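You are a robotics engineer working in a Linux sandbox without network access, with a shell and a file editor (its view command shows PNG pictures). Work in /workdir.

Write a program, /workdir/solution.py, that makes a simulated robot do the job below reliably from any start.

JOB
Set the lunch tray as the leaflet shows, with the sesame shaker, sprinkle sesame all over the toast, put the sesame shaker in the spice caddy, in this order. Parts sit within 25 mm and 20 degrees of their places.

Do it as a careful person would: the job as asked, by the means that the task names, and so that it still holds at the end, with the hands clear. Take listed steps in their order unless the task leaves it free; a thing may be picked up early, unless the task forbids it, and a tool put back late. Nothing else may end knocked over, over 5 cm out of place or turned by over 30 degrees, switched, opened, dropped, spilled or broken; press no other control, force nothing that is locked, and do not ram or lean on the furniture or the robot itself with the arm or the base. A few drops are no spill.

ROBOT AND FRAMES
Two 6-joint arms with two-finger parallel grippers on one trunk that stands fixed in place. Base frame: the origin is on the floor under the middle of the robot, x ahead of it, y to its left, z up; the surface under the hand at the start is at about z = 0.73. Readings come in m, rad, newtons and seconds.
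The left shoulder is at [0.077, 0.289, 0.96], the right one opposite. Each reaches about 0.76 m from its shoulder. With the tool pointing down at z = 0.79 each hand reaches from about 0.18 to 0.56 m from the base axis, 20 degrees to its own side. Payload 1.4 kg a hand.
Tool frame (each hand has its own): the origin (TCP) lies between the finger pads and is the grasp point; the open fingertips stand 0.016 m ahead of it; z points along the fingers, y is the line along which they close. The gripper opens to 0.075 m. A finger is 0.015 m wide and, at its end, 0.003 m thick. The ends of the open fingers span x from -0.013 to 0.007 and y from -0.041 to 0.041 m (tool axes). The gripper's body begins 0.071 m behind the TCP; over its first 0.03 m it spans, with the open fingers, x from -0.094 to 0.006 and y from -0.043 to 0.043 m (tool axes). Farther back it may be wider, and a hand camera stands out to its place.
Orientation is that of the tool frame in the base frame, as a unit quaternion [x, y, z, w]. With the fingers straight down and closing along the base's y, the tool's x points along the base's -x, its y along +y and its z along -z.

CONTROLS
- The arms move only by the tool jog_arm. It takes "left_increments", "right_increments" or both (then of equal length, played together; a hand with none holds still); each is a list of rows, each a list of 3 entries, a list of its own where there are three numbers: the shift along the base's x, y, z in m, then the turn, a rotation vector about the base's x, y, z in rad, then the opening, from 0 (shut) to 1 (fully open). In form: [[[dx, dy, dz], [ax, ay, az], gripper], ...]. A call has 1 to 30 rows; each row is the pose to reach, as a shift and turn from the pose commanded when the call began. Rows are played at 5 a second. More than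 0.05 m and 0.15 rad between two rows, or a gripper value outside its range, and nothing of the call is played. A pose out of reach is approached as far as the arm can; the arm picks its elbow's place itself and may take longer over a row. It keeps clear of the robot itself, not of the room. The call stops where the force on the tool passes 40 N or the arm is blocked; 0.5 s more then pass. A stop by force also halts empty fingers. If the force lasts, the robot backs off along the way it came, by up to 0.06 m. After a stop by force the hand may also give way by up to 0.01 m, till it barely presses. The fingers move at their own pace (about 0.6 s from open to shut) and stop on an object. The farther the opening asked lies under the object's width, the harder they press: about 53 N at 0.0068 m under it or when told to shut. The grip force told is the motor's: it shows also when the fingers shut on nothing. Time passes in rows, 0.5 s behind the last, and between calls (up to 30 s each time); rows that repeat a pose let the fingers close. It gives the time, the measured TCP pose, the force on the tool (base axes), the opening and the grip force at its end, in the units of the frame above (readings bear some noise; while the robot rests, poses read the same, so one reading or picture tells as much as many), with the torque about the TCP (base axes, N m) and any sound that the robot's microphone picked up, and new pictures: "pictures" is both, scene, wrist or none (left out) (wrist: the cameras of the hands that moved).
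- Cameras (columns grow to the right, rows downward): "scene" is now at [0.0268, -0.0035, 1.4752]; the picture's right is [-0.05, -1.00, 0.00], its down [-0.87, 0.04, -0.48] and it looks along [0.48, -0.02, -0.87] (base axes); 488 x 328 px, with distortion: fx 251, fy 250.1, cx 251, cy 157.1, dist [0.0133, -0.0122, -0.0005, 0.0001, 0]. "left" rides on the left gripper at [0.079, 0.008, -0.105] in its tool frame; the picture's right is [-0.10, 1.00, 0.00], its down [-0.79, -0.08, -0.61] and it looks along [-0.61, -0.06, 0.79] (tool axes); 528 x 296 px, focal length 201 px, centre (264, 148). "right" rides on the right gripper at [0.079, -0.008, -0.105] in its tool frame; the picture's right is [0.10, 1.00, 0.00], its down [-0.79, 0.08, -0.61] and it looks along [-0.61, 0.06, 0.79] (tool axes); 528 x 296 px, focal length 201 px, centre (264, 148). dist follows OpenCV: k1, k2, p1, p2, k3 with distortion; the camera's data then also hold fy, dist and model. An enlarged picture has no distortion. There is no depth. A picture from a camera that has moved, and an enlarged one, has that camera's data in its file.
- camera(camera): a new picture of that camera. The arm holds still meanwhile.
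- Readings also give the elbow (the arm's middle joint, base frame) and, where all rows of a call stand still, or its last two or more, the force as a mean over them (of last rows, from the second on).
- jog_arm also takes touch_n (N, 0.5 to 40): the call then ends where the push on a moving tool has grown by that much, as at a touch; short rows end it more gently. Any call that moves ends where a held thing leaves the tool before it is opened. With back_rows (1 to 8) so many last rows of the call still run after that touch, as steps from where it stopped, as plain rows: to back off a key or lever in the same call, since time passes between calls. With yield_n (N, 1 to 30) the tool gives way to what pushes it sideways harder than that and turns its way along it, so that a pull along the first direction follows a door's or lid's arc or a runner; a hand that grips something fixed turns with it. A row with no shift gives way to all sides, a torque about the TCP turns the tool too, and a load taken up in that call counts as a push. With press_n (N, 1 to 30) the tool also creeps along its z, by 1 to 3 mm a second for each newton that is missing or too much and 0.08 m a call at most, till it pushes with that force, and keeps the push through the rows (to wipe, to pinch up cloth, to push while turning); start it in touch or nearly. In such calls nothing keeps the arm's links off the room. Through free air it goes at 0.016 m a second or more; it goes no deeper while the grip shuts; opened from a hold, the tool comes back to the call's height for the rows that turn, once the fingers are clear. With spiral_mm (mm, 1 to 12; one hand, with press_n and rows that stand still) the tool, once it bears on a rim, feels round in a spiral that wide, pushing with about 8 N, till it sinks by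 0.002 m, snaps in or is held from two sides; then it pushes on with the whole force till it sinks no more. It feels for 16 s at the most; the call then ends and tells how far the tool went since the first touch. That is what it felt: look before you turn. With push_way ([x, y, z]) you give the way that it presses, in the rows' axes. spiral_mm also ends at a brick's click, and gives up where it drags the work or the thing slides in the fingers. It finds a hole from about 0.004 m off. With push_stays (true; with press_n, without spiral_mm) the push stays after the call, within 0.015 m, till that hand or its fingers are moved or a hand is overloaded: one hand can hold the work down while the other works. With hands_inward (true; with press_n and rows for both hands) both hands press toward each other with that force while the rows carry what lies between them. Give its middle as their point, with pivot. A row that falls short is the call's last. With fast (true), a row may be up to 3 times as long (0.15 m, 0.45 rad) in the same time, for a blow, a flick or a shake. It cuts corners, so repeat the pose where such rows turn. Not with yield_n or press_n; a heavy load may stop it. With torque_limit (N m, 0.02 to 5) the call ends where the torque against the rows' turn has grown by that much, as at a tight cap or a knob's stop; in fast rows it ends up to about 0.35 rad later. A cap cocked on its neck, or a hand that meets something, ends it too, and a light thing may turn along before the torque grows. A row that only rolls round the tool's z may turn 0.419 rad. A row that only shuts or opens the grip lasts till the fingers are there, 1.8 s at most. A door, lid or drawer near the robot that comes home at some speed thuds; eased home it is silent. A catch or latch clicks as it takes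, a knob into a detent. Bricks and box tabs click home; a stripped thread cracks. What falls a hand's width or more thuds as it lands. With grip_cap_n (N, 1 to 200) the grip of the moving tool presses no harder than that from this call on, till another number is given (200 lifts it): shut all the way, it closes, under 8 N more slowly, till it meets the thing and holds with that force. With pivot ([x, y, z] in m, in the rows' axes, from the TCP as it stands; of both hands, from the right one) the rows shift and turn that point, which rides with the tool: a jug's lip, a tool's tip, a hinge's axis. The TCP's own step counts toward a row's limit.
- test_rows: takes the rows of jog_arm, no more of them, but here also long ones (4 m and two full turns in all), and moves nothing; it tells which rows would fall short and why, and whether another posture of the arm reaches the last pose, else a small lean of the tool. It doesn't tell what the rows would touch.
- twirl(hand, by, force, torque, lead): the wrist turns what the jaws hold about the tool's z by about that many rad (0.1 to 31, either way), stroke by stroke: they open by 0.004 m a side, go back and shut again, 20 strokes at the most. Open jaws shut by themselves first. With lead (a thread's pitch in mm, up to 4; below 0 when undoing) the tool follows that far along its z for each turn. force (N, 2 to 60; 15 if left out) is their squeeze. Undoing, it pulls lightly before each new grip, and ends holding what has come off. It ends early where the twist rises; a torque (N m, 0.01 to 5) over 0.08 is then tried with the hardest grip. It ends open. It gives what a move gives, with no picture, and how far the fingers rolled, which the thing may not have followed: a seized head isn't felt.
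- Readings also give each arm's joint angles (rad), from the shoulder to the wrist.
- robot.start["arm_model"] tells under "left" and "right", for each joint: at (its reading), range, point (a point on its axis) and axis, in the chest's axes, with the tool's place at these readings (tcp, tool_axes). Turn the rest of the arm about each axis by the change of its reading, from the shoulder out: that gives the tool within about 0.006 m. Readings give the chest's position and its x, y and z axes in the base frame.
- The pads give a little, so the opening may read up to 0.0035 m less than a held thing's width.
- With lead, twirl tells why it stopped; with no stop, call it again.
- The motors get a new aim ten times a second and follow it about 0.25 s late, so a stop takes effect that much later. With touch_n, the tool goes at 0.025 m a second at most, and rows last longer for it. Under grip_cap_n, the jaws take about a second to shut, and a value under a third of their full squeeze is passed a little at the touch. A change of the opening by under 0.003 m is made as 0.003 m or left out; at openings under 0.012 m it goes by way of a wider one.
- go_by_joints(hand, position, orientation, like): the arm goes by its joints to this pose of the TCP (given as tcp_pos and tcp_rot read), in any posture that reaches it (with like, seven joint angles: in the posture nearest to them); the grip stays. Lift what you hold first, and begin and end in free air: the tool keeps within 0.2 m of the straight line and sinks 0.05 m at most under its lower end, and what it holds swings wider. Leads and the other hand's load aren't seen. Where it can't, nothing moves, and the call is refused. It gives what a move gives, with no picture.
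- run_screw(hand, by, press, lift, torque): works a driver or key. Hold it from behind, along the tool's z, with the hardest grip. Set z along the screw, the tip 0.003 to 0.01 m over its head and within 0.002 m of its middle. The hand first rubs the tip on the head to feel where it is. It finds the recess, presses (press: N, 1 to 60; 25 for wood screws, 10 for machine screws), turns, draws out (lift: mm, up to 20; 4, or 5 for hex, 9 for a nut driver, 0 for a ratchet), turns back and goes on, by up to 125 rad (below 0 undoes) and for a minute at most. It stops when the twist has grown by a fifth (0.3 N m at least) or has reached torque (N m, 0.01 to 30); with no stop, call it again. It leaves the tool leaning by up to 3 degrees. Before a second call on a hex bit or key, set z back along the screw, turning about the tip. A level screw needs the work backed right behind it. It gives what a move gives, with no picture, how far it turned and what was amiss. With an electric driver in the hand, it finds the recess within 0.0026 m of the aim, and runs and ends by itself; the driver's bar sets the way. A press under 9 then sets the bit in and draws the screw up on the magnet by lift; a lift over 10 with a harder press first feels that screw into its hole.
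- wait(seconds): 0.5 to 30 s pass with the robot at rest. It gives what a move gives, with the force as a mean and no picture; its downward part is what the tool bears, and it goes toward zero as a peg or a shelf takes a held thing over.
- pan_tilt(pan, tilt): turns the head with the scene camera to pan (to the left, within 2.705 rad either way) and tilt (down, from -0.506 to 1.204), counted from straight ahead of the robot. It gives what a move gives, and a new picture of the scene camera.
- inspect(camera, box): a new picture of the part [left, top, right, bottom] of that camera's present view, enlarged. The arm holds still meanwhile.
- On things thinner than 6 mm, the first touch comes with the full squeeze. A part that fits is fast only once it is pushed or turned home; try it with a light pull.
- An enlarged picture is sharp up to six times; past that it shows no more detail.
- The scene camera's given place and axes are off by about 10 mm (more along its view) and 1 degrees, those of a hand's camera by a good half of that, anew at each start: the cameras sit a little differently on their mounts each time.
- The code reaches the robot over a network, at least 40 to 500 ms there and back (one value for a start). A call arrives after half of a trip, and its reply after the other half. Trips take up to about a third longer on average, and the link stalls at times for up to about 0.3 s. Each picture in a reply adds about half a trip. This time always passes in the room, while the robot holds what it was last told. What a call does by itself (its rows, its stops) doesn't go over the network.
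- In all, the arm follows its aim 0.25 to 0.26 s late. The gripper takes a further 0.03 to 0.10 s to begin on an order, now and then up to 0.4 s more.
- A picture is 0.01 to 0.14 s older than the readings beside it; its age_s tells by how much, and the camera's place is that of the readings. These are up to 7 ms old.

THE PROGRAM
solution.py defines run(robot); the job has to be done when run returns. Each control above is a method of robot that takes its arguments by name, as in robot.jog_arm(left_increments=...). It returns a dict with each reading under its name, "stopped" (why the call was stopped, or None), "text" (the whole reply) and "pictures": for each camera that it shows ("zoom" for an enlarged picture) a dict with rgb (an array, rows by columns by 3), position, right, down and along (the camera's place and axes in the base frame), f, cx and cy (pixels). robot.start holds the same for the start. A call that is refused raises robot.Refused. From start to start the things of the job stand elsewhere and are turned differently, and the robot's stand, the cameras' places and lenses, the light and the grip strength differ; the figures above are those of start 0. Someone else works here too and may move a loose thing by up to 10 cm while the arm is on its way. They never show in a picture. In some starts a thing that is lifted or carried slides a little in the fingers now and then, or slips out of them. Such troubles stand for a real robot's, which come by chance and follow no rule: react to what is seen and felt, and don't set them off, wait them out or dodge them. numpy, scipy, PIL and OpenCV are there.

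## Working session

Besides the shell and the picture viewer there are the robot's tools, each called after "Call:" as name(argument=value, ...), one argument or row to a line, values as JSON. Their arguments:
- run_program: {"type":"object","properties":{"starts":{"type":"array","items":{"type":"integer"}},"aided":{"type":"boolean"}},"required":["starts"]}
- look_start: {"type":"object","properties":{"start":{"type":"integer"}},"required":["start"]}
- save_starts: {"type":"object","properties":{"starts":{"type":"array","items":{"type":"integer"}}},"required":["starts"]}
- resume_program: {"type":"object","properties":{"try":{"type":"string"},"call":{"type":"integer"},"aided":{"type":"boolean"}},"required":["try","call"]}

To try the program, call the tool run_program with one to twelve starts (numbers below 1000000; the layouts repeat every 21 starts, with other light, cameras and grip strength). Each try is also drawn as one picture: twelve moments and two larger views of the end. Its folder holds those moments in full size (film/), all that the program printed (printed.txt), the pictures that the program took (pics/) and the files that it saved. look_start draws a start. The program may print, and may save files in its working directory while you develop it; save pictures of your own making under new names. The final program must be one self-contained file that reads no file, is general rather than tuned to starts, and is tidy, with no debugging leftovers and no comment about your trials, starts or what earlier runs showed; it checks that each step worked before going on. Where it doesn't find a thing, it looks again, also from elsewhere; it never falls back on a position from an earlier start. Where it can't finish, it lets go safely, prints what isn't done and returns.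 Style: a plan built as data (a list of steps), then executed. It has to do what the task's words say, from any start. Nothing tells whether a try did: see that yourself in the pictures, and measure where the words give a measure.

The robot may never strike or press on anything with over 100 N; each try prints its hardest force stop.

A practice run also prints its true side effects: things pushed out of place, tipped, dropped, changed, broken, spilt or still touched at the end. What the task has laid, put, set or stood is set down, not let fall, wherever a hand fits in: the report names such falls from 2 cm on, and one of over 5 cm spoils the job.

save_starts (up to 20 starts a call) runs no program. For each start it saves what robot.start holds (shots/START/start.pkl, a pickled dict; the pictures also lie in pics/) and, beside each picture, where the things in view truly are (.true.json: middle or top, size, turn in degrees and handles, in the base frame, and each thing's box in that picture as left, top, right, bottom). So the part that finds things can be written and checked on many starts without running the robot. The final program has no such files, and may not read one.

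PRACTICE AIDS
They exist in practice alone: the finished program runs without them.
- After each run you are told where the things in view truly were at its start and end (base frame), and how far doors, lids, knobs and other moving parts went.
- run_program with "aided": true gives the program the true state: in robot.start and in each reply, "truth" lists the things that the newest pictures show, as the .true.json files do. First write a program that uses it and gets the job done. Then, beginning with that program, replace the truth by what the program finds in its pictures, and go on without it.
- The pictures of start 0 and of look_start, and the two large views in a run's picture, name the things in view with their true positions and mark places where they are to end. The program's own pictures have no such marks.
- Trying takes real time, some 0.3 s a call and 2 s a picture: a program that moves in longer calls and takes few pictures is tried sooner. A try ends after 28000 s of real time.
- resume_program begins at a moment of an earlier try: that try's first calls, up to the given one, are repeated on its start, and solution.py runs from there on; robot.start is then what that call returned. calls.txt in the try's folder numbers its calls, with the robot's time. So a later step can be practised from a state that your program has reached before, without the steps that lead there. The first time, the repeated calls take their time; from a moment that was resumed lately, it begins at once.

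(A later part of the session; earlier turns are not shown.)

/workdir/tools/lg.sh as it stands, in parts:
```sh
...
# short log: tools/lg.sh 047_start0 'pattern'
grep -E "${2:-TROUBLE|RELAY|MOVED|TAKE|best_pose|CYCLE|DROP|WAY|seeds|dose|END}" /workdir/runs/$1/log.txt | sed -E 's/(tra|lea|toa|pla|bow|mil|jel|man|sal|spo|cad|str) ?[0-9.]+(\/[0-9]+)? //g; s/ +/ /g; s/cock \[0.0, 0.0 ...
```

Call:
run_program(
  starts=[1,6,13,144,10,37,59,67,91,29,44,78],
  aided=true,
)

```text
start 1: the program ran to its end; ended at 887 s after 491 calls; force stops 0; side effects: none; picture: runs/055_start1/film.png
truly, at the start (base frame, m): lunch tray middle [0.356, 0.016, 0.738], turned 91.0 degrees; toast plate middle [0.295, 0.332, 0.74], turned -84.0 degrees; goulash bowl middle [0.277, -0.272, 0.758], turned 10.0 degrees; sprout salad dish middle [0.424, -0.232, 0.747], turned -94.0 degrees; small milk pack middle [0.283, -0.538, 0.766], turned -42.0 degrees; mandarin middle [0.266, -0.457, 0.75], turned 178.0 degrees; grape jelly cup middle [0.625, -0.389, 0.747], turned 27.0 degrees; school spoon middle [0.463, -0.371, 0.746], turned -95.0 degrees; drinking straw middle [0.603, -0.226, 0.797], turned -68.0 degrees; sesame shaker middle [0.517, 0.245, 0.773], turned -145.0 degrees; honey toast middle [0.296, 0.332, 0.743]; caddy top [0.478, 0.384, 0.735], turned -67.0 degrees; spice caddy middle [0.478, 0.384, 0.741], turned -67.0 degrees; spoon rest middle [0.463, -0.364, 0.736], turned -95.0 degrees; school lunch leaflet middle [0.71, 0.065, 0.863], turned -81.0 degrees; straw holder middle [0.603, -0.226, 0.747], turned -68.0 degrees
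truly, at the end (base frame, m): lunch tray middle [0.356, 0.016, 0.738], turned 91.0 degrees; toast plate middle [0.323, 0.084, 0.744], turned -93.0 degrees; goulash bowl middle [0.332, -0.089, 0.762], turned 8.0 degrees; sprout salad dish middle [0.44, -0.007, 0.751], turned -103.0 degrees; small milk pack middle [0.447, -0.117, 0.77], turned 1.0 degrees; mandarin middle [0.45, 0.147, 0.754], turned 178.0 degrees; grape jelly cup middle [0.451, 0.078, 0.751], turned 134.0 degrees; school spoon middle [0.252, -0.074, 0.738], turned -91.0 degrees; drinking straw middle [0.448, -0.117, 0.799], turned -74.0 degrees; sesame shaker middle [0.481, 0.397, 0.778], turned -59.0 degrees; honey toast middle [0.325, 0.083, 0.747]; caddy top [0.478, 0.384, 0.735], turned -67.0 degrees
Trouble: the jelly isn't where it was

start 6: the program ran to its end; ended at 1071 s after 550 calls; force stops 0; side effects: none; picture: runs/055_start6/film.png
truly, at the start (base frame, m): lunch tray middle [0.475, 0.045, 0.738], turned -90.0 degrees; toast plate middle [0.403, 0.38, 0.74], turned -99.0 degrees; goulash bowl middle [0.396, -0.274, 0.758], turned 89.0 degrees; sprout salad dish middle [0.793, -0.199, 0.747], turned 0.0 degrees; small milk pack middle [0.525, -0.205, 0.766], turned -145.0 degrees; mandarin middle [0.473, -0.498, 0.75], turned 37.0 degrees; grape jelly cup middle [0.506, -0.41, 0.747], turned -27.0 degrees; school spoon middle [0.676, -0.273, 0.746], turned -100.0 degrees; drinking straw middle [0.606, -0.209, 0.797], turned -72.0 degrees; sesame shaker middle [0.582, 0.293, 0.773], turned -123.0 degrees; honey toast middle [0.403, 0.379, 0.743]; caddy top [0.668, 0.432, 0.735], turned -93.0 degrees
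truly, at the end (base frame, m): lunch tray middle [0.475, 0.045, 0.738], turned -90.0 degrees; toast plate middle [0.444, 0.115, 0.744], turned -121.0 degrees; goulash bowl middle [0.451, -0.062, 0.762], turned 92.0 degrees; sprout salad dish middle [0.563, 0.022, 0.751], turned -31.0 degrees; small milk pack middle [0.563, -0.089, 0.77], turned 180.0 degrees; mandarin middle [0.569, 0.177, 0.754], turned 141.0 degrees; grape jelly cup middle [0.577, 0.103, 0.751], turned -24.0 degrees; school spoon middle [0.367, -0.046, 0.738], turned -89.0 degrees; sesame shaker middle [0.675, 0.427, 0.778], turned -137.0 degrees; honey toast middle [0.443, 0.115, 0.747]; caddy top [0.668, 0.432, 0.735], turned -93.0 degrees
Slip: the spoon slipped out of the fingers

start 13: the program ran to its end; ended at 1011 s after 533 calls; force stops 0; side effects: none; picture: runs/055_start13/film.png
truly, at the start (base frame, m): lunch tray middle [0.414, -0.006, 0.738], turned -83.0 degrees; toast plate middle [0.292, 0.313, 0.74], turned -90.0 degrees; goulash bowl middle [0.281, -0.298, 0.758], turned -85.0 degrees; sprout salad dish middle [0.415, -0.265, 0.747], turned -90.0 degrees; small milk pack middle [0.311, -0.498, 0.766], turned 139.0 degrees; mandarin middle [0.213, -0.501, 0.75], turned -58.0 degrees; grape jelly cup middle [0.675, -0.297, 0.747], turned 125.0 degrees; school spoon middle [0.439, -0.431, 0.746], turned -83.0 degrees; drinking straw middle [0.534, -0.264, 0.797], turned -61.0 degrees; sesame shaker middle [0.573, 0.237, 0.773], turned -110.0 degrees; honey toast middle [0.292, 0.313, 0.743]; caddy top [0.528, 0.344, 0.735], turned -94.0 degrees; straw holder middle [0.534, -0.264, 0.747], turned -61.0 degrees; spoon rest middle [0.438, -0.423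, 0.736], turned -83.0 degrees
truly, at the end (base frame, m): lunch tray middle [0.414, -0.006, 0.738], turned -83.0 degrees; toast plate middle [0.373, 0.058, 0.744], turned -92.0 degrees; goulash bowl middle [0.403, -0.114, 0.762], turned -80.0 degrees; sprout salad dish middle [0.498, -0.02, 0.751], turned -81.0 degrees; small milk pack middle [0.522, -0.127, 0.77], turned 98.0 degrees; mandarin middle [0.492, 0.14, 0.754], turned -49.0 degrees; grape jelly cup middle [0.503, 0.071, 0.751], turned 132.0 degrees; school spoon middle [0.321, -0.105, 0.738], turned -84.0 degrees; sesame shaker middle [0.53, 0.349, 0.778], turned -141.0 degrees; honey toast middle [0.373, 0.057, 0.747]; caddy top [0.529, 0.344, 0.735], turned -94.0 degrees
Trouble: the milk isn't where it was

start 144: the program ran to its end; ended at 950 s after 513 calls; force stops 0; side effects: none; picture: runs/055_start144/film.png
truly, at the start (base frame, m): lunch tray middle [0.44, 0.08, 0.738], turned -91.0 degrees; toast plate middle [0.299, 0.442, 0.74], turned -91.0 degrees; goulash bowl middle [0.361, -0.423, 0.758], turned -49.0 degrees; sprout salad dish middle [0.326, -0.218, 0.747], turned -127.0 degrees; small milk pack middle [0.663, -0.188, 0.766], turned -84.0 degrees; mandarin middle [0.213, -0.4, 0.75], turned 76.0 degrees; grape jelly cup middle [0.21, -0.307, 0.747], turned 51.0 degrees; school spoon middle [0.537, -0.327, 0.746], turned -93.0 degrees; drinking straw middle [0.569, -0.172, 0.797], turned -102.0 degrees; sesame shaker middle [0.476, 0.335, 0.773], turned -176.0 degrees; honey toast middle [0.3, 0.441, 0.743]; caddy top [0.472, 0.452, 0.735], turned 169.0 degrees; spoon rest middle [0.538, -0.319, 0.736], turned -93.0 degrees
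truly, at the end (base frame, m): lunch tray middle [0.44, 0.08, 0.738], turned -91.0 degrees; toast plate middle [0.41, 0.151, 0.744], turned -105.0 degrees; goulash bowl middle [0.413, -0.025, 0.762], turned -52.0 degrees; sprout salad dish middle [0.523, 0.054, 0.751], turned -115.0 degrees; small milk pack middle [0.525, -0.056, 0.77], turned 2.0 degrees; mandarin middle [0.54, 0.21, 0.754], turned 163.0 degrees; grape jelly cup middle [0.538, 0.141, 0.751], turned 64.0 degrees; school spoon middle [0.331, -0.006, 0.738], turned -91.0 degrees; drinking straw middle [0.526, -0.056, 0.799], turned -87.0 degrees; sesame shaker middle [0.478, 0.46, 0.778], turned -90.0 degrees; honey toast middle [0.409, 0.151, 0.747]; caddy top [0.472, 0.452, 0.735], turned 169.0 degrees; spice caddy middle [0.472, 0.452, 0.741], turned 169.0 degrees
Slip: the mandarin slipped out of the fingers
Slip: the spoon slipped out of the fingers

start 10: the program ran to its end; ended at 1069 s after 489 calls; force stops 0; side effects: none; picture: runs/055_start10/film.png
truly, at the start (base frame, m): lunch tray middle [0.421, 0.058, 0.738], turned -90.0 degrees; toast plate middle [0.42, 0.446, 0.74], turned -114.0 degrees; goulash bowl middle [0.326, -0.239, 0.758], turned 7.0 degrees; sprout salad dish middle [0.471, -0.203, 0.747], turned -93.0 degrees; small milk pack middle [0.442, -0.342, 0.766], turned 179.0 degrees; mandarin middle [0.361, -0.463, 0.75], turned -116.0 degrees; grape jelly cup middle [0.34, -0.362, 0.747], turned -172.0 degrees; school spoon middle [0.617, -0.34, 0.746], turned -110.0 degrees; drinking straw middle [0.607, -0.132, 0.797], turned -89.0 degrees; sesame shaker middle [0.622, 0.209, 0.773], turned 111.0 degrees; honey toast middle [0.42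, 0.445, 0.743]; caddy top [0.635, 0.34, 0.735], turned 111.0 degrees; straw holder middle [0.607, -0.132, 0.747], turned -89.0 degrees
truly, at the end (base frame, m): lunch tray middle [0.421, 0.058, 0.738], turned -90.0 degrees; toast plate middle [0.391, 0.131, 0.744], turned -117.0 degrees; goulash bowl middle [0.395, -0.046, 0.762], turned 9.0 degrees; sprout salad dish middle [0.503, 0.036, 0.751], turned -95.0 degrees; small milk pack middle [0.509, -0.072, 0.77], turned -179.0 degrees; mandarin middle [0.516, 0.19, 0.754], turned -11.0 degrees; grape jelly cup middle [0.519, 0.121, 0.751], turned 173.0 degrees; school spoon middle [0.315, -0.027, 0.738], turned -90.0 degrees; drinking straw middle [0.51, -0.072, 0.799], turned -103.0 degrees; sesame shaker middle [0.638, 0.337, 0.778], turned 98.0 degrees; honey toast middle [0.39, 0.131, 0.747]; caddy top [0.635, 0.34, 0.735], turned 111.0 degrees

start 37: the program ran to its end; ended at 1268 s after 629 calls; force stops 0; side effects: none; picture: runs/055_start37/film.png
truly, at the start (base frame, m): lunch tray middle [0.467, -0.063, 0.738], turned -91.0 degrees; toast plate middle [0.365, 0.304, 0.74], turned -93.0 degrees; goulash bowl middle [0.33, -0.325, 0.758], turned -90.0 degrees; sprout salad dish middle [0.457, -0.323, 0.747], turned -87.0 degrees; small milk pack middle [0.464, -0.48, 0.766], turned -117.0 degrees; mandarin middle [0.334, -0.458, 0.75], turned -141.0 degrees; grape jelly cup middle [0.288, -0.57, 0.747], turned -128.0 degrees; school spoon middle [0.578, -0.461, 0.746], turned -76.0 degrees; drinking straw middle [0.552, -0.312, 0.797], turned -96.0 degrees; sesame shaker middle [0.661, 0.181, 0.773], turned 127.0 degrees; honey toast middle [0.365, 0.303, 0.743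]; caddy top [0.611, 0.338, 0.735], turned -94.0 degrees; straw holder middle [0.552, -0.312, 0.747], turned -96.0 degrees; spoon rest middle [0.576, -0.454, 0.736], turned -76.0 degrees; school lunch leaflet middle [0.739, -0.101, 0.863], turned -86.0 degrees
truly, at the end (base frame, m): lunch tray middle [0.467, -0.063, 0.738], turned -91.0 degrees; toast plate middle [0.436, 0.007, 0.744], turned -63.0 degrees; goulash bowl middle [0.439, -0.166, 0.762], turned -93.0 degrees; sprout salad dish middle [0.547, -0.091, 0.751], turned -86.0 degrees; small milk pack middle [0.549, -0.199, 0.77], turned -92.0 degrees; mandarin middle [0.57, 0.067, 0.754], turned -143.0 degrees; grape jelly cup middle [0.569, -0.003, 0.751], turned 83.0 degrees; school spoon middle [0.36, -0.147, 0.738], turned -91.0 degrees; sesame shaker middle [0.618, 0.347, 0.778], turned -144.0 degrees; honey toast middle [0.436, 0.006, 0.747]; caddy top [0.611, 0.338, 0.735], turned -94.0 degrees
Slip: the milk slipped out of the fingers
Slip: the jelly slipped out of the fingers
Slip: the fallen jelly slipped out of the fingers
Trouble: the right arm was stopped: stopped in row 4 (right hand): the held thing left the tool; the commanded pose is now the measured one
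Trouble: the jelly isn't found

start 59: the program ran to its end; ended at 1003 s after 495 calls; force stops 0; side effects: none; picture: runs/055_start59/film.png
truly, at the start (base frame, m): lunch tray middle [0.437, -0.002, 0.738], turned -93.0 degrees; toast plate middle [0.42, 0.296, 0.74], turned -90.0 degrees; goulash bowl middle [0.386, -0.301, 0.758], turned -177.0 degrees; sprout salad dish middle [0.509, -0.263, 0.747], turned -94.0 degrees; small milk pack middle [0.41, -0.562, 0.766], turned 18.0 degrees; mandarin middle [0.356, -0.448, 0.75], turned -136.0 degrees; grape jelly cup middle [0.5, -0.512, 0.747], turned -5.0 degrees; school spoon middle [0.666, -0.389, 0.746], turned -91.0 degrees; drinking straw middle [0.626, -0.183, 0.797], turned -95.0 degrees; sesame shaker middle [0.629, 0.167, 0.773], turned -13.0 degrees; honey toast middle [0.421, 0.295, 0.743]; caddy top [0.625, 0.33, 0.735], turned 105.0 degrees
truly, at the end (base frame, m): lunch tray middle [0.437, -0.002, 0.738], turned -93.0 degrees; toast plate middle [0.409, 0.073, 0.744], turned -65.0 degrees; goulash bowl middle [0.406, -0.112, 0.762], turned 176.0 degrees; sprout salad dish middle [0.522, -0.031, 0.751], turned -101.0 degrees; small milk pack middle [0.519, -0.14, 0.77], turned -4.0 degrees; mandarin middle [0.542, 0.128, 0.754], turned -143.0 degrees; grape jelly cup middle [0.543, 0.064, 0.751], turned -7.0 degrees; school spoon middle [0.328, -0.083, 0.738], turned -94.0 degrees; sesame shaker middle [0.628, 0.334, 0.778], turned 71.0 degrees; honey toast middle [0.41, 0.073, 0.747]; caddy top [0.625, 0.33, 0.735], turned 105.0 degrees

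start 67: the program ran to its end; ended at 1000 s after 491 calls; force stops 0; side effects: none; picture: runs/055_start67/film.png
truly, at the start (base frame, m): lunch tray middle [0.389, -0.055, 0.738], turned -88.0 degrees; toast plate middle [0.355, 0.279, 0.74], turned -99.0 degrees; goulash bowl middle [0.324, -0.332, 0.758], turned -69.0 degrees; sprout salad dish middle [0.461, -0.328, 0.747], turned -88.0 degrees; small milk pack middle [0.447, -0.452, 0.766], turned 172.0 degrees; mandarin middle [0.352, -0.597, 0.75], turned 27.0 degrees; grape jelly cup middle [0.609, -0.509, 0.747], turned -65.0 degrees; school spoon middle [0.528, -0.474, 0.746], turned -100.0 degrees; drinking straw middle [0.546, -0.314, 0.797], turned -84.0 degrees; sesame shaker middle [0.599, 0.219, 0.773], turned 116.0 degrees; honey toast middle [0.356, 0.279, 0.743]; caddy top [0.605, 0.329, 0.735], turned -66.0 degrees; straw holder middle [0.545, -0.314, 0.747], turned -84.0 degrees; spoon rest middle [0.529, -0.466, 0.736], turned -100.0 degrees; school lunch leaflet middle [0.708, -0.086, 0.863], turned -88.0 degrees
truly, at the end (base frame, m): lunch tray middle [0.389, -0.055, 0.738], turned -88.0 degrees; toast plate middle [0.354, 0.017, 0.744], turned -108.0 degrees; goulash bowl middle [0.367, -0.162, 0.762], turned -70.0 degrees; sprout salad dish middle [0.471, -0.077, 0.751], turned -90.0 degrees; small milk pack middle [0.483, -0.186, 0.77], turned -178.0 degrees; mandarin middle [0.481, 0.081, 0.754], turned 43.0 degrees; grape jelly cup middle [0.486, 0.012, 0.751], turned -74.0 degrees; school spoon middle [0.288, -0.146, 0.738], turned -87.0 degrees; sesame shaker middle [0.608, 0.33, 0.778], turned 154.0 degrees; honey toast middle [0.354, 0.017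, 0.747]; caddy top [0.605, 0.329, 0.735], turned -66.0 degrees
Trouble: the salad isn't where it was
Trouble: a pose is out of reach

start 91: the program ran to its end; ended at 1790 s after 855 calls; force stops 0; side effects: none; picture: runs/055_start91/film.png
truly, at the start (base frame, m): lunch tray middle [0.376, 0.003, 0.738], turned -88.0 degrees; toast plate middle [0.294, 0.336, 0.74], turned -88.0 degrees; goulash bowl middle [0.253, -0.275, 0.758], turned -15.0 degrees; sprout salad dish middle [0.67, -0.306, 0.747], turned -99.0 degrees; small milk pack middle [0.612, -0.432, 0.766], turned 90.0 degrees; mandarin middle [0.327, -0.424, 0.75], turned 113.0 degrees; grape jelly cup middle [0.241, -0.476, 0.747], turned 150.0 degrees; school spoon middle [0.446, -0.392, 0.746], turned -122.0 degrees; drinking straw middle [0.419, -0.258, 0.797], turned -61.0 degrees; sesame shaker middle [0.523, 0.277, 0.773], turned 83.0 degrees; honey toast middle [0.294, 0.335, 0.743]; caddy top [0.474, 0.404, 0.735], turned -106.0 degrees; spoon rest middle [0.45, -0.385, 0.736], turned -122.0 degrees; straw holder middle [0.419, -0.258, 0.747], turned -61.0 degrees
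truly, at the end (base frame, m): lunch tray middle [0.376, 0.003, 0.738], turned -88.0 degrees; toast plate middle [0.343, 0.071, 0.744], turned -93.0 degrees; goulash bowl middle [0.359, -0.101, 0.762], turned -15.0 degrees; sprout salad dish middle [0.46, -0.019, 0.751], turned -93.0 degrees; small milk pack middle [0.467, -0.13, 0.77], turned 93.0 degrees; mandarin middle [0.473, 0.141, 0.754], turned 114.0 degrees; grape jelly cup middle [0.475, 0.068, 0.751], turned 152.0 degrees; school spoon middle [0.271, -0.085, 0.738], turned -89.0 degrees; drinking straw middle [0.466, -0.131, 0.799], turned -72.0 degrees; sesame shaker middle [0.474, 0.402, 0.778], turned 155.0 degrees; honey toast middle [0.344, 0.07, 0.747]; caddy top [0.474, 0.404, 0.735], turned -106.0 degrees
Trouble: the shaker gives too little sesame
Trouble: the shaker gives too little sesame
Trouble: the shaker gives too little sesame
Trouble: the shaker gives too little sesame
Trouble: the shaker gives too little sesame
Not done: sprinkle shaker, toast

start 29: the program ran to its end; ended at 782 s after 424 calls; force stops 0; side effects: none; picture: runs/055_start29/film.png
truly, at the start (base frame, m): lunch tray middle [0.376, -0.029, 0.738], turned -90.0 degrees; toast plate middle [0.374, 0.319, 0.74], turned -90.0 degrees; goulash bowl middle [0.274, -0.315, 0.758], turned 119.0 degrees; sprout salad dish middle [0.443, -0.308, 0.747], turned -70.0 degrees; small milk pack middle [0.317, -0.443, 0.766], turned 17.0 degrees; mandarin middle [0.439, -0.431, 0.75], turned -156.0 degrees; grape jelly cup middle [0.661, -0.493, 0.747], turned 67.0 degrees; school spoon middle [0.546, -0.355, 0.746], turned -95.0 degrees; drinking straw middle [0.653, -0.323, 0.797], turned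 -56.0 degrees; sesame shaker middle [0.521, 0.218, 0.773], turned -3.0 degrees; honey toast middle [0.374, 0.319, 0.743]; caddy top [0.575, 0.357, 0.735], turned -82.0 degrees; spoon rest middle [0.547, -0.347, 0.736], turned -95.0 degrees
truly, at the end (base frame, m): lunch tray middle [0.376, -0.029, 0.738], turned -90.0 degrees; toast plate middle [0.347, 0.048, 0.744], turned -102.0 degrees; goulash bowl middle [0.351, -0.134, 0.762], turned 122.0 degrees; sprout salad dish middle [0.459, -0.054, 0.751], turned -77.0 degrees; small milk pack middle [0.467, -0.164, 0.77], turned 0.0 degrees; mandarin middle [0.475, 0.102, 0.754], turned -157.0 degrees; grape jelly cup middle [0.476, 0.034, 0.751], turned -174.0 degrees; school spoon middle [0.272, -0.117, 0.738], turned -90.0 degrees; sesame shaker middle [0.579, 0.354, 0.778], turned 11.0 degrees; honey toast middle [0.346, 0.048, 0.747]; caddy top [0.575, 0.357, 0.735], turned -82.0 degrees

start 44: the program ran to its end; ended at 1247 s after 598 calls; force stops 0; side effects: none; picture: runs/055_start44/film.png
truly, at the start (base frame, m): lunch tray middle [0.376, -0.103, 0.738], turned -92.0 degrees; toast plate middle [0.321, 0.273, 0.74], turned -90.0 degrees; goulash bowl middle [0.268, -0.386, 0.758], turned -12.0 degrees; sprout salad dish middle [0.404, -0.391, 0.747], turned -92.0 degrees; small milk pack middle [0.406, -0.497, 0.766], turned -64.0 degrees; mandarin middle [0.375, -0.59, 0.75], turned -21.0 degrees; grape jelly cup middle [0.59, -0.416, 0.747], turned 43.0 degrees; school spoon middle [0.503, -0.443, 0.746], turned -100.0 degrees; drinking straw middle [0.579, -0.337, 0.797], turned -78.0 degrees; sesame shaker middle [0.527, 0.173, 0.773], turned 4.0 degrees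; honey toast middle [0.321, 0.273, 0.743]; caddy top [0.538, 0.283, 0.735], turned -99.0 degrees; spoon rest middle [0.504, -0.435, 0.736], turned -100.0 degrees; spice caddy middle [0.538, 0.283, 0.741], turned -99.0 degrees
truly, at the end (base frame, m): lunch tray middle [0.376, -0.103, 0.738], turned -92.0 degrees; toast plate middle [0.346, -0.03, 0.744], turned -91.0 degrees; goulash bowl middle [0.346, -0.209, 0.762], turned -11.0 degrees; sprout salad dish middle [0.455, -0.132, 0.751], turned -89.0 degrees; small milk pack middle [0.465, -0.24, 0.77], turned -92.0 degrees; mandarin middle [0.48, 0.027, 0.754], turned -36.0 degrees; grape jelly cup middle [0.478, -0.048, 0.751], turned 41.0 degrees; school spoon middle [0.268, -0.189, 0.738], turned -92.0 degrees; sesame shaker middle [0.542, 0.276, 0.778], turned 7.0 degrees; honey toast middle [0.347, -0.032, 0.747]; caddy top [0.538, 0.283, 0.735], turned -99.0 degrees

start 78: the program ran to its end; ended at 1032 s after 472 calls; force stops 0; side effects: none; picture: runs/055_start78/film.png
truly, at the start (base frame, m): lunch tray middle [0.422, -0.061, 0.738], turned -87.0 degrees; toast plate middle [0.368, 0.256, 0.74], turned -99.0 degrees; goulash bowl middle [0.335, -0.362, 0.758], turned -92.0 degrees; sprout salad dish middle [0.463, -0.319, 0.747], turned -89.0 degrees; small milk pack middle [0.681, -0.381, 0.766], turned 124.0 degrees; mandarin middle [0.365, -0.495, 0.75], turned -142.0 degrees; grape jelly cup middle [0.465, -0.538, 0.747], turned 110.0 degrees; school spoon middle [0.582, -0.471, 0.746], turned -78.0 degrees; drinking straw middle [0.554, -0.3, 0.797], turned -114.0 degrees; sesame shaker middle [0.521, 0.208, 0.773], turned 37.0 degrees; honey toast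 middle [0.368, 0.255, 0.743]; caddy top [0.578, 0.346, 0.735], turned -104.0 degrees; spoon rest middle [0.58, -0.463, 0.736], turned -78.0 degrees; straw holder middle [0.554, -0.3, 0.747], turned -114.0 degrees
truly, at the end (base frame, m): lunch tray middle [0.422, -0.061, 0.738], turned -87.0 degrees; toast plate middle [0.386, 0.009, 0.744], turned -96.0 degrees; goulash bowl middle [0.401, -0.172, 0.762], turned -91.0 degrees; sprout salad dish middle [0.508, -0.079, 0.751], turned -88.0 degrees; small milk pack middle [0.522, -0.196, 0.77], turned -179.0 degrees; mandarin middle [0.511, 0.074, 0.754], turned -139.0 degrees; grape jelly cup middle [0.517, 0.004, 0.751], turned 114.0 degrees; school spoon middle [0.319, -0.159, 0.738], turned -86.0 degrees; sesame shaker middle [0.578, 0.347, 0.778], turned 113.0 degrees; honey toast middle [0.386, 0.009, 0.747]; caddy top [0.578, 0.346, 0.735], turned -104.0 degrees
```

```bash
cd /workdir; for s in 91; do grep -E "TAKE shaker|seeds|dose|FIRM|TROUBLE|TOUCH|SLID" runs/055_start$s/log.txt | sed -E 's/ +/ /g; s/cock.*//' | cut -c1-170; done; python3 - <<'E'
import cv2,numpy as np,glob
ims=[]
for r in ('055',):
  for d in sorted(glob.glob(f'runs/{r}_start*')):
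    T=sorted(glob.glob(d+'/t[0-9]*.png'),key=lambda f:int(f.split('/t')[-1][:-4]))
    if not T: continue
    im=cv2.resize(cv2.imread(T[-1])[27:307,27:307],(360,360),interpolation=cv2.INTER_CUBIC)
    cv2.putText(im,d[5:].replace('_start','.')+' n%d'%(len(T)-1),(2,14),0,0.5,(255,0,255),2); ims.append(im)
while len(ims)%4: ims.append(ims[0]*0)
cv2.imwrite('/tmp/a.png',np.vstack([np.hstack(ims[i:i+4]) for i in range(0,len(ims),4)]))
E
```

```text
[360] TAKE shaker left tilt 56 at [-2.1 -0.6 52.3] 
[375] seeds [0 0 0 0 0 0 0 0 0] n 53 on 15 
[398] dose spots [4 3 0 1 2 3 4] tips [116. 118.4 121. 122.2 123.4 124.6 125.8] way [ 60. 340.] mouth [58. 73. 66. 67. 73. 76. 74.]
[401] seeds [3 0 0 1 2 0 0 4 0] n 84 on 36 
[424] dose spots [5 4 1 2 3 4 5] tips [122. 124.4 127. 128.2 129.4 130.6 131.8] way [ 70. 350.] mouth [64. 67. 69. 77. 89. 89. 80.]
[427] seeds [30 28 1 55 50 54 18 15 47] n 604 on 450 
[444] dose spots [7 2 2 7] tips [128. 130.4 133. 133.6] way [ 70. 350.] mouth [81. 78. 82. 97.]
[448] seeds [33 26 3 60 49 57 16 20 53] n 646 on 483 
[449] NOT FIRM
[467] TAKE shaker left tilt 52 at [-0. -1. 54.] 
[484] seeds [40 23 2 61 43 49 17 21 50] n 632 on 469 
[499] dose spots [2 2 2] tips [124.7 127.1 129.7] way [170. 260.] mouth [74. 78. 83.]
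[502] seeds [32 28 2 59 49 56 15 20 52] n 647 on 484 
[519] dose spots [6 2 2 6] tips [125.9 128.3 130.9 132.1] way [180. 260.] mouth [76. 81. 86. 88.]
[522] seeds [32 27 3 60 47 58 15 19 51] n 639 on 478 
[540] dose spots [6 2 2 6] tips [128.3 130.7 133.3 134.5] way [190. 270.] mouth [81. 86. 90. 93.]
[543] seeds [33 28 2 60 50 57 21 20 50] n 664 on 488 
[559] dose spots [2 2 2] tips [130.7 133.1 134.7] way [200. 280.] mouth [87. 91. 94.]
[562] seeds [34 28 2 61 50 54 21 22 51] n 664 on 488 
[578] dose spots [2 2 2] tips [131.9 134.3 134.9] way [200. 280.] mouth [89. 94. 95.]
[581] seeds [35 28 2 60 53 55 20 20 49] n 656 on 482 
[601] TAKE shaker left tilt 52 at [-0. -1. 54.] 
[616] seeds [43 28 2 58 49 49 22 25 52] n 647 on 476 
[631] dose spots [2 2 2] tips [125.4 127.8 130.4] way [170. 260.] mouth [75. 79. 84.]
[634] seeds [43 29 4 56 43 52 22 20 48] n 658 on 481 
[649] dose spots [2 2 2] tips [126.6 129. 131.6] way [180. 260.] mouth [77. 82. 86.]
[652] seeds [39 32 4 53 45 54 20 20 50] n 650 on 478 
[667] dose spots [2 2 2] tips [127.8 130.2 132.8] way [180. 260.] mouth [80. 84. 89.]
[670] seeds [43 33 4 54 45 54 20 19 52] n 670 on 485 
[686] dose spots [2 2 2] tips [129. 131.4 134. ] way [190. 270.] mouth [83. 87. 92.]
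[689] seeds [42 36 3 51 41 48 21 23 50] n 673 on 479 
[705] dose spots [2 2 2] tips [130.2 132.6 135.2] way [200. 280.] mouth [86. 91. 95.]
[708] seeds [43 32 6 51 43 55 23 22 51] n 685 on 489 
[724] dose spots [2 2 2] tips [131.4 133.8 134.4] way [190. 270.] mouth [87. 92. 93.]
[727] seeds [45 31 6 50 42 54 26 24 50] n 686 on 484 
[746] TROUBLE the shaker gives too little sesame
[761] TROUBLE the shaker gives too little sesame
[776] TROUBLE the shaker gives too little sesame
[791] TROUBLE the shaker gives too little sesame
[806] TROUBLE the shaker gives too little sesame
[821] TAKE shaker left tilt 0 at [-0. -1. 54.] 
```

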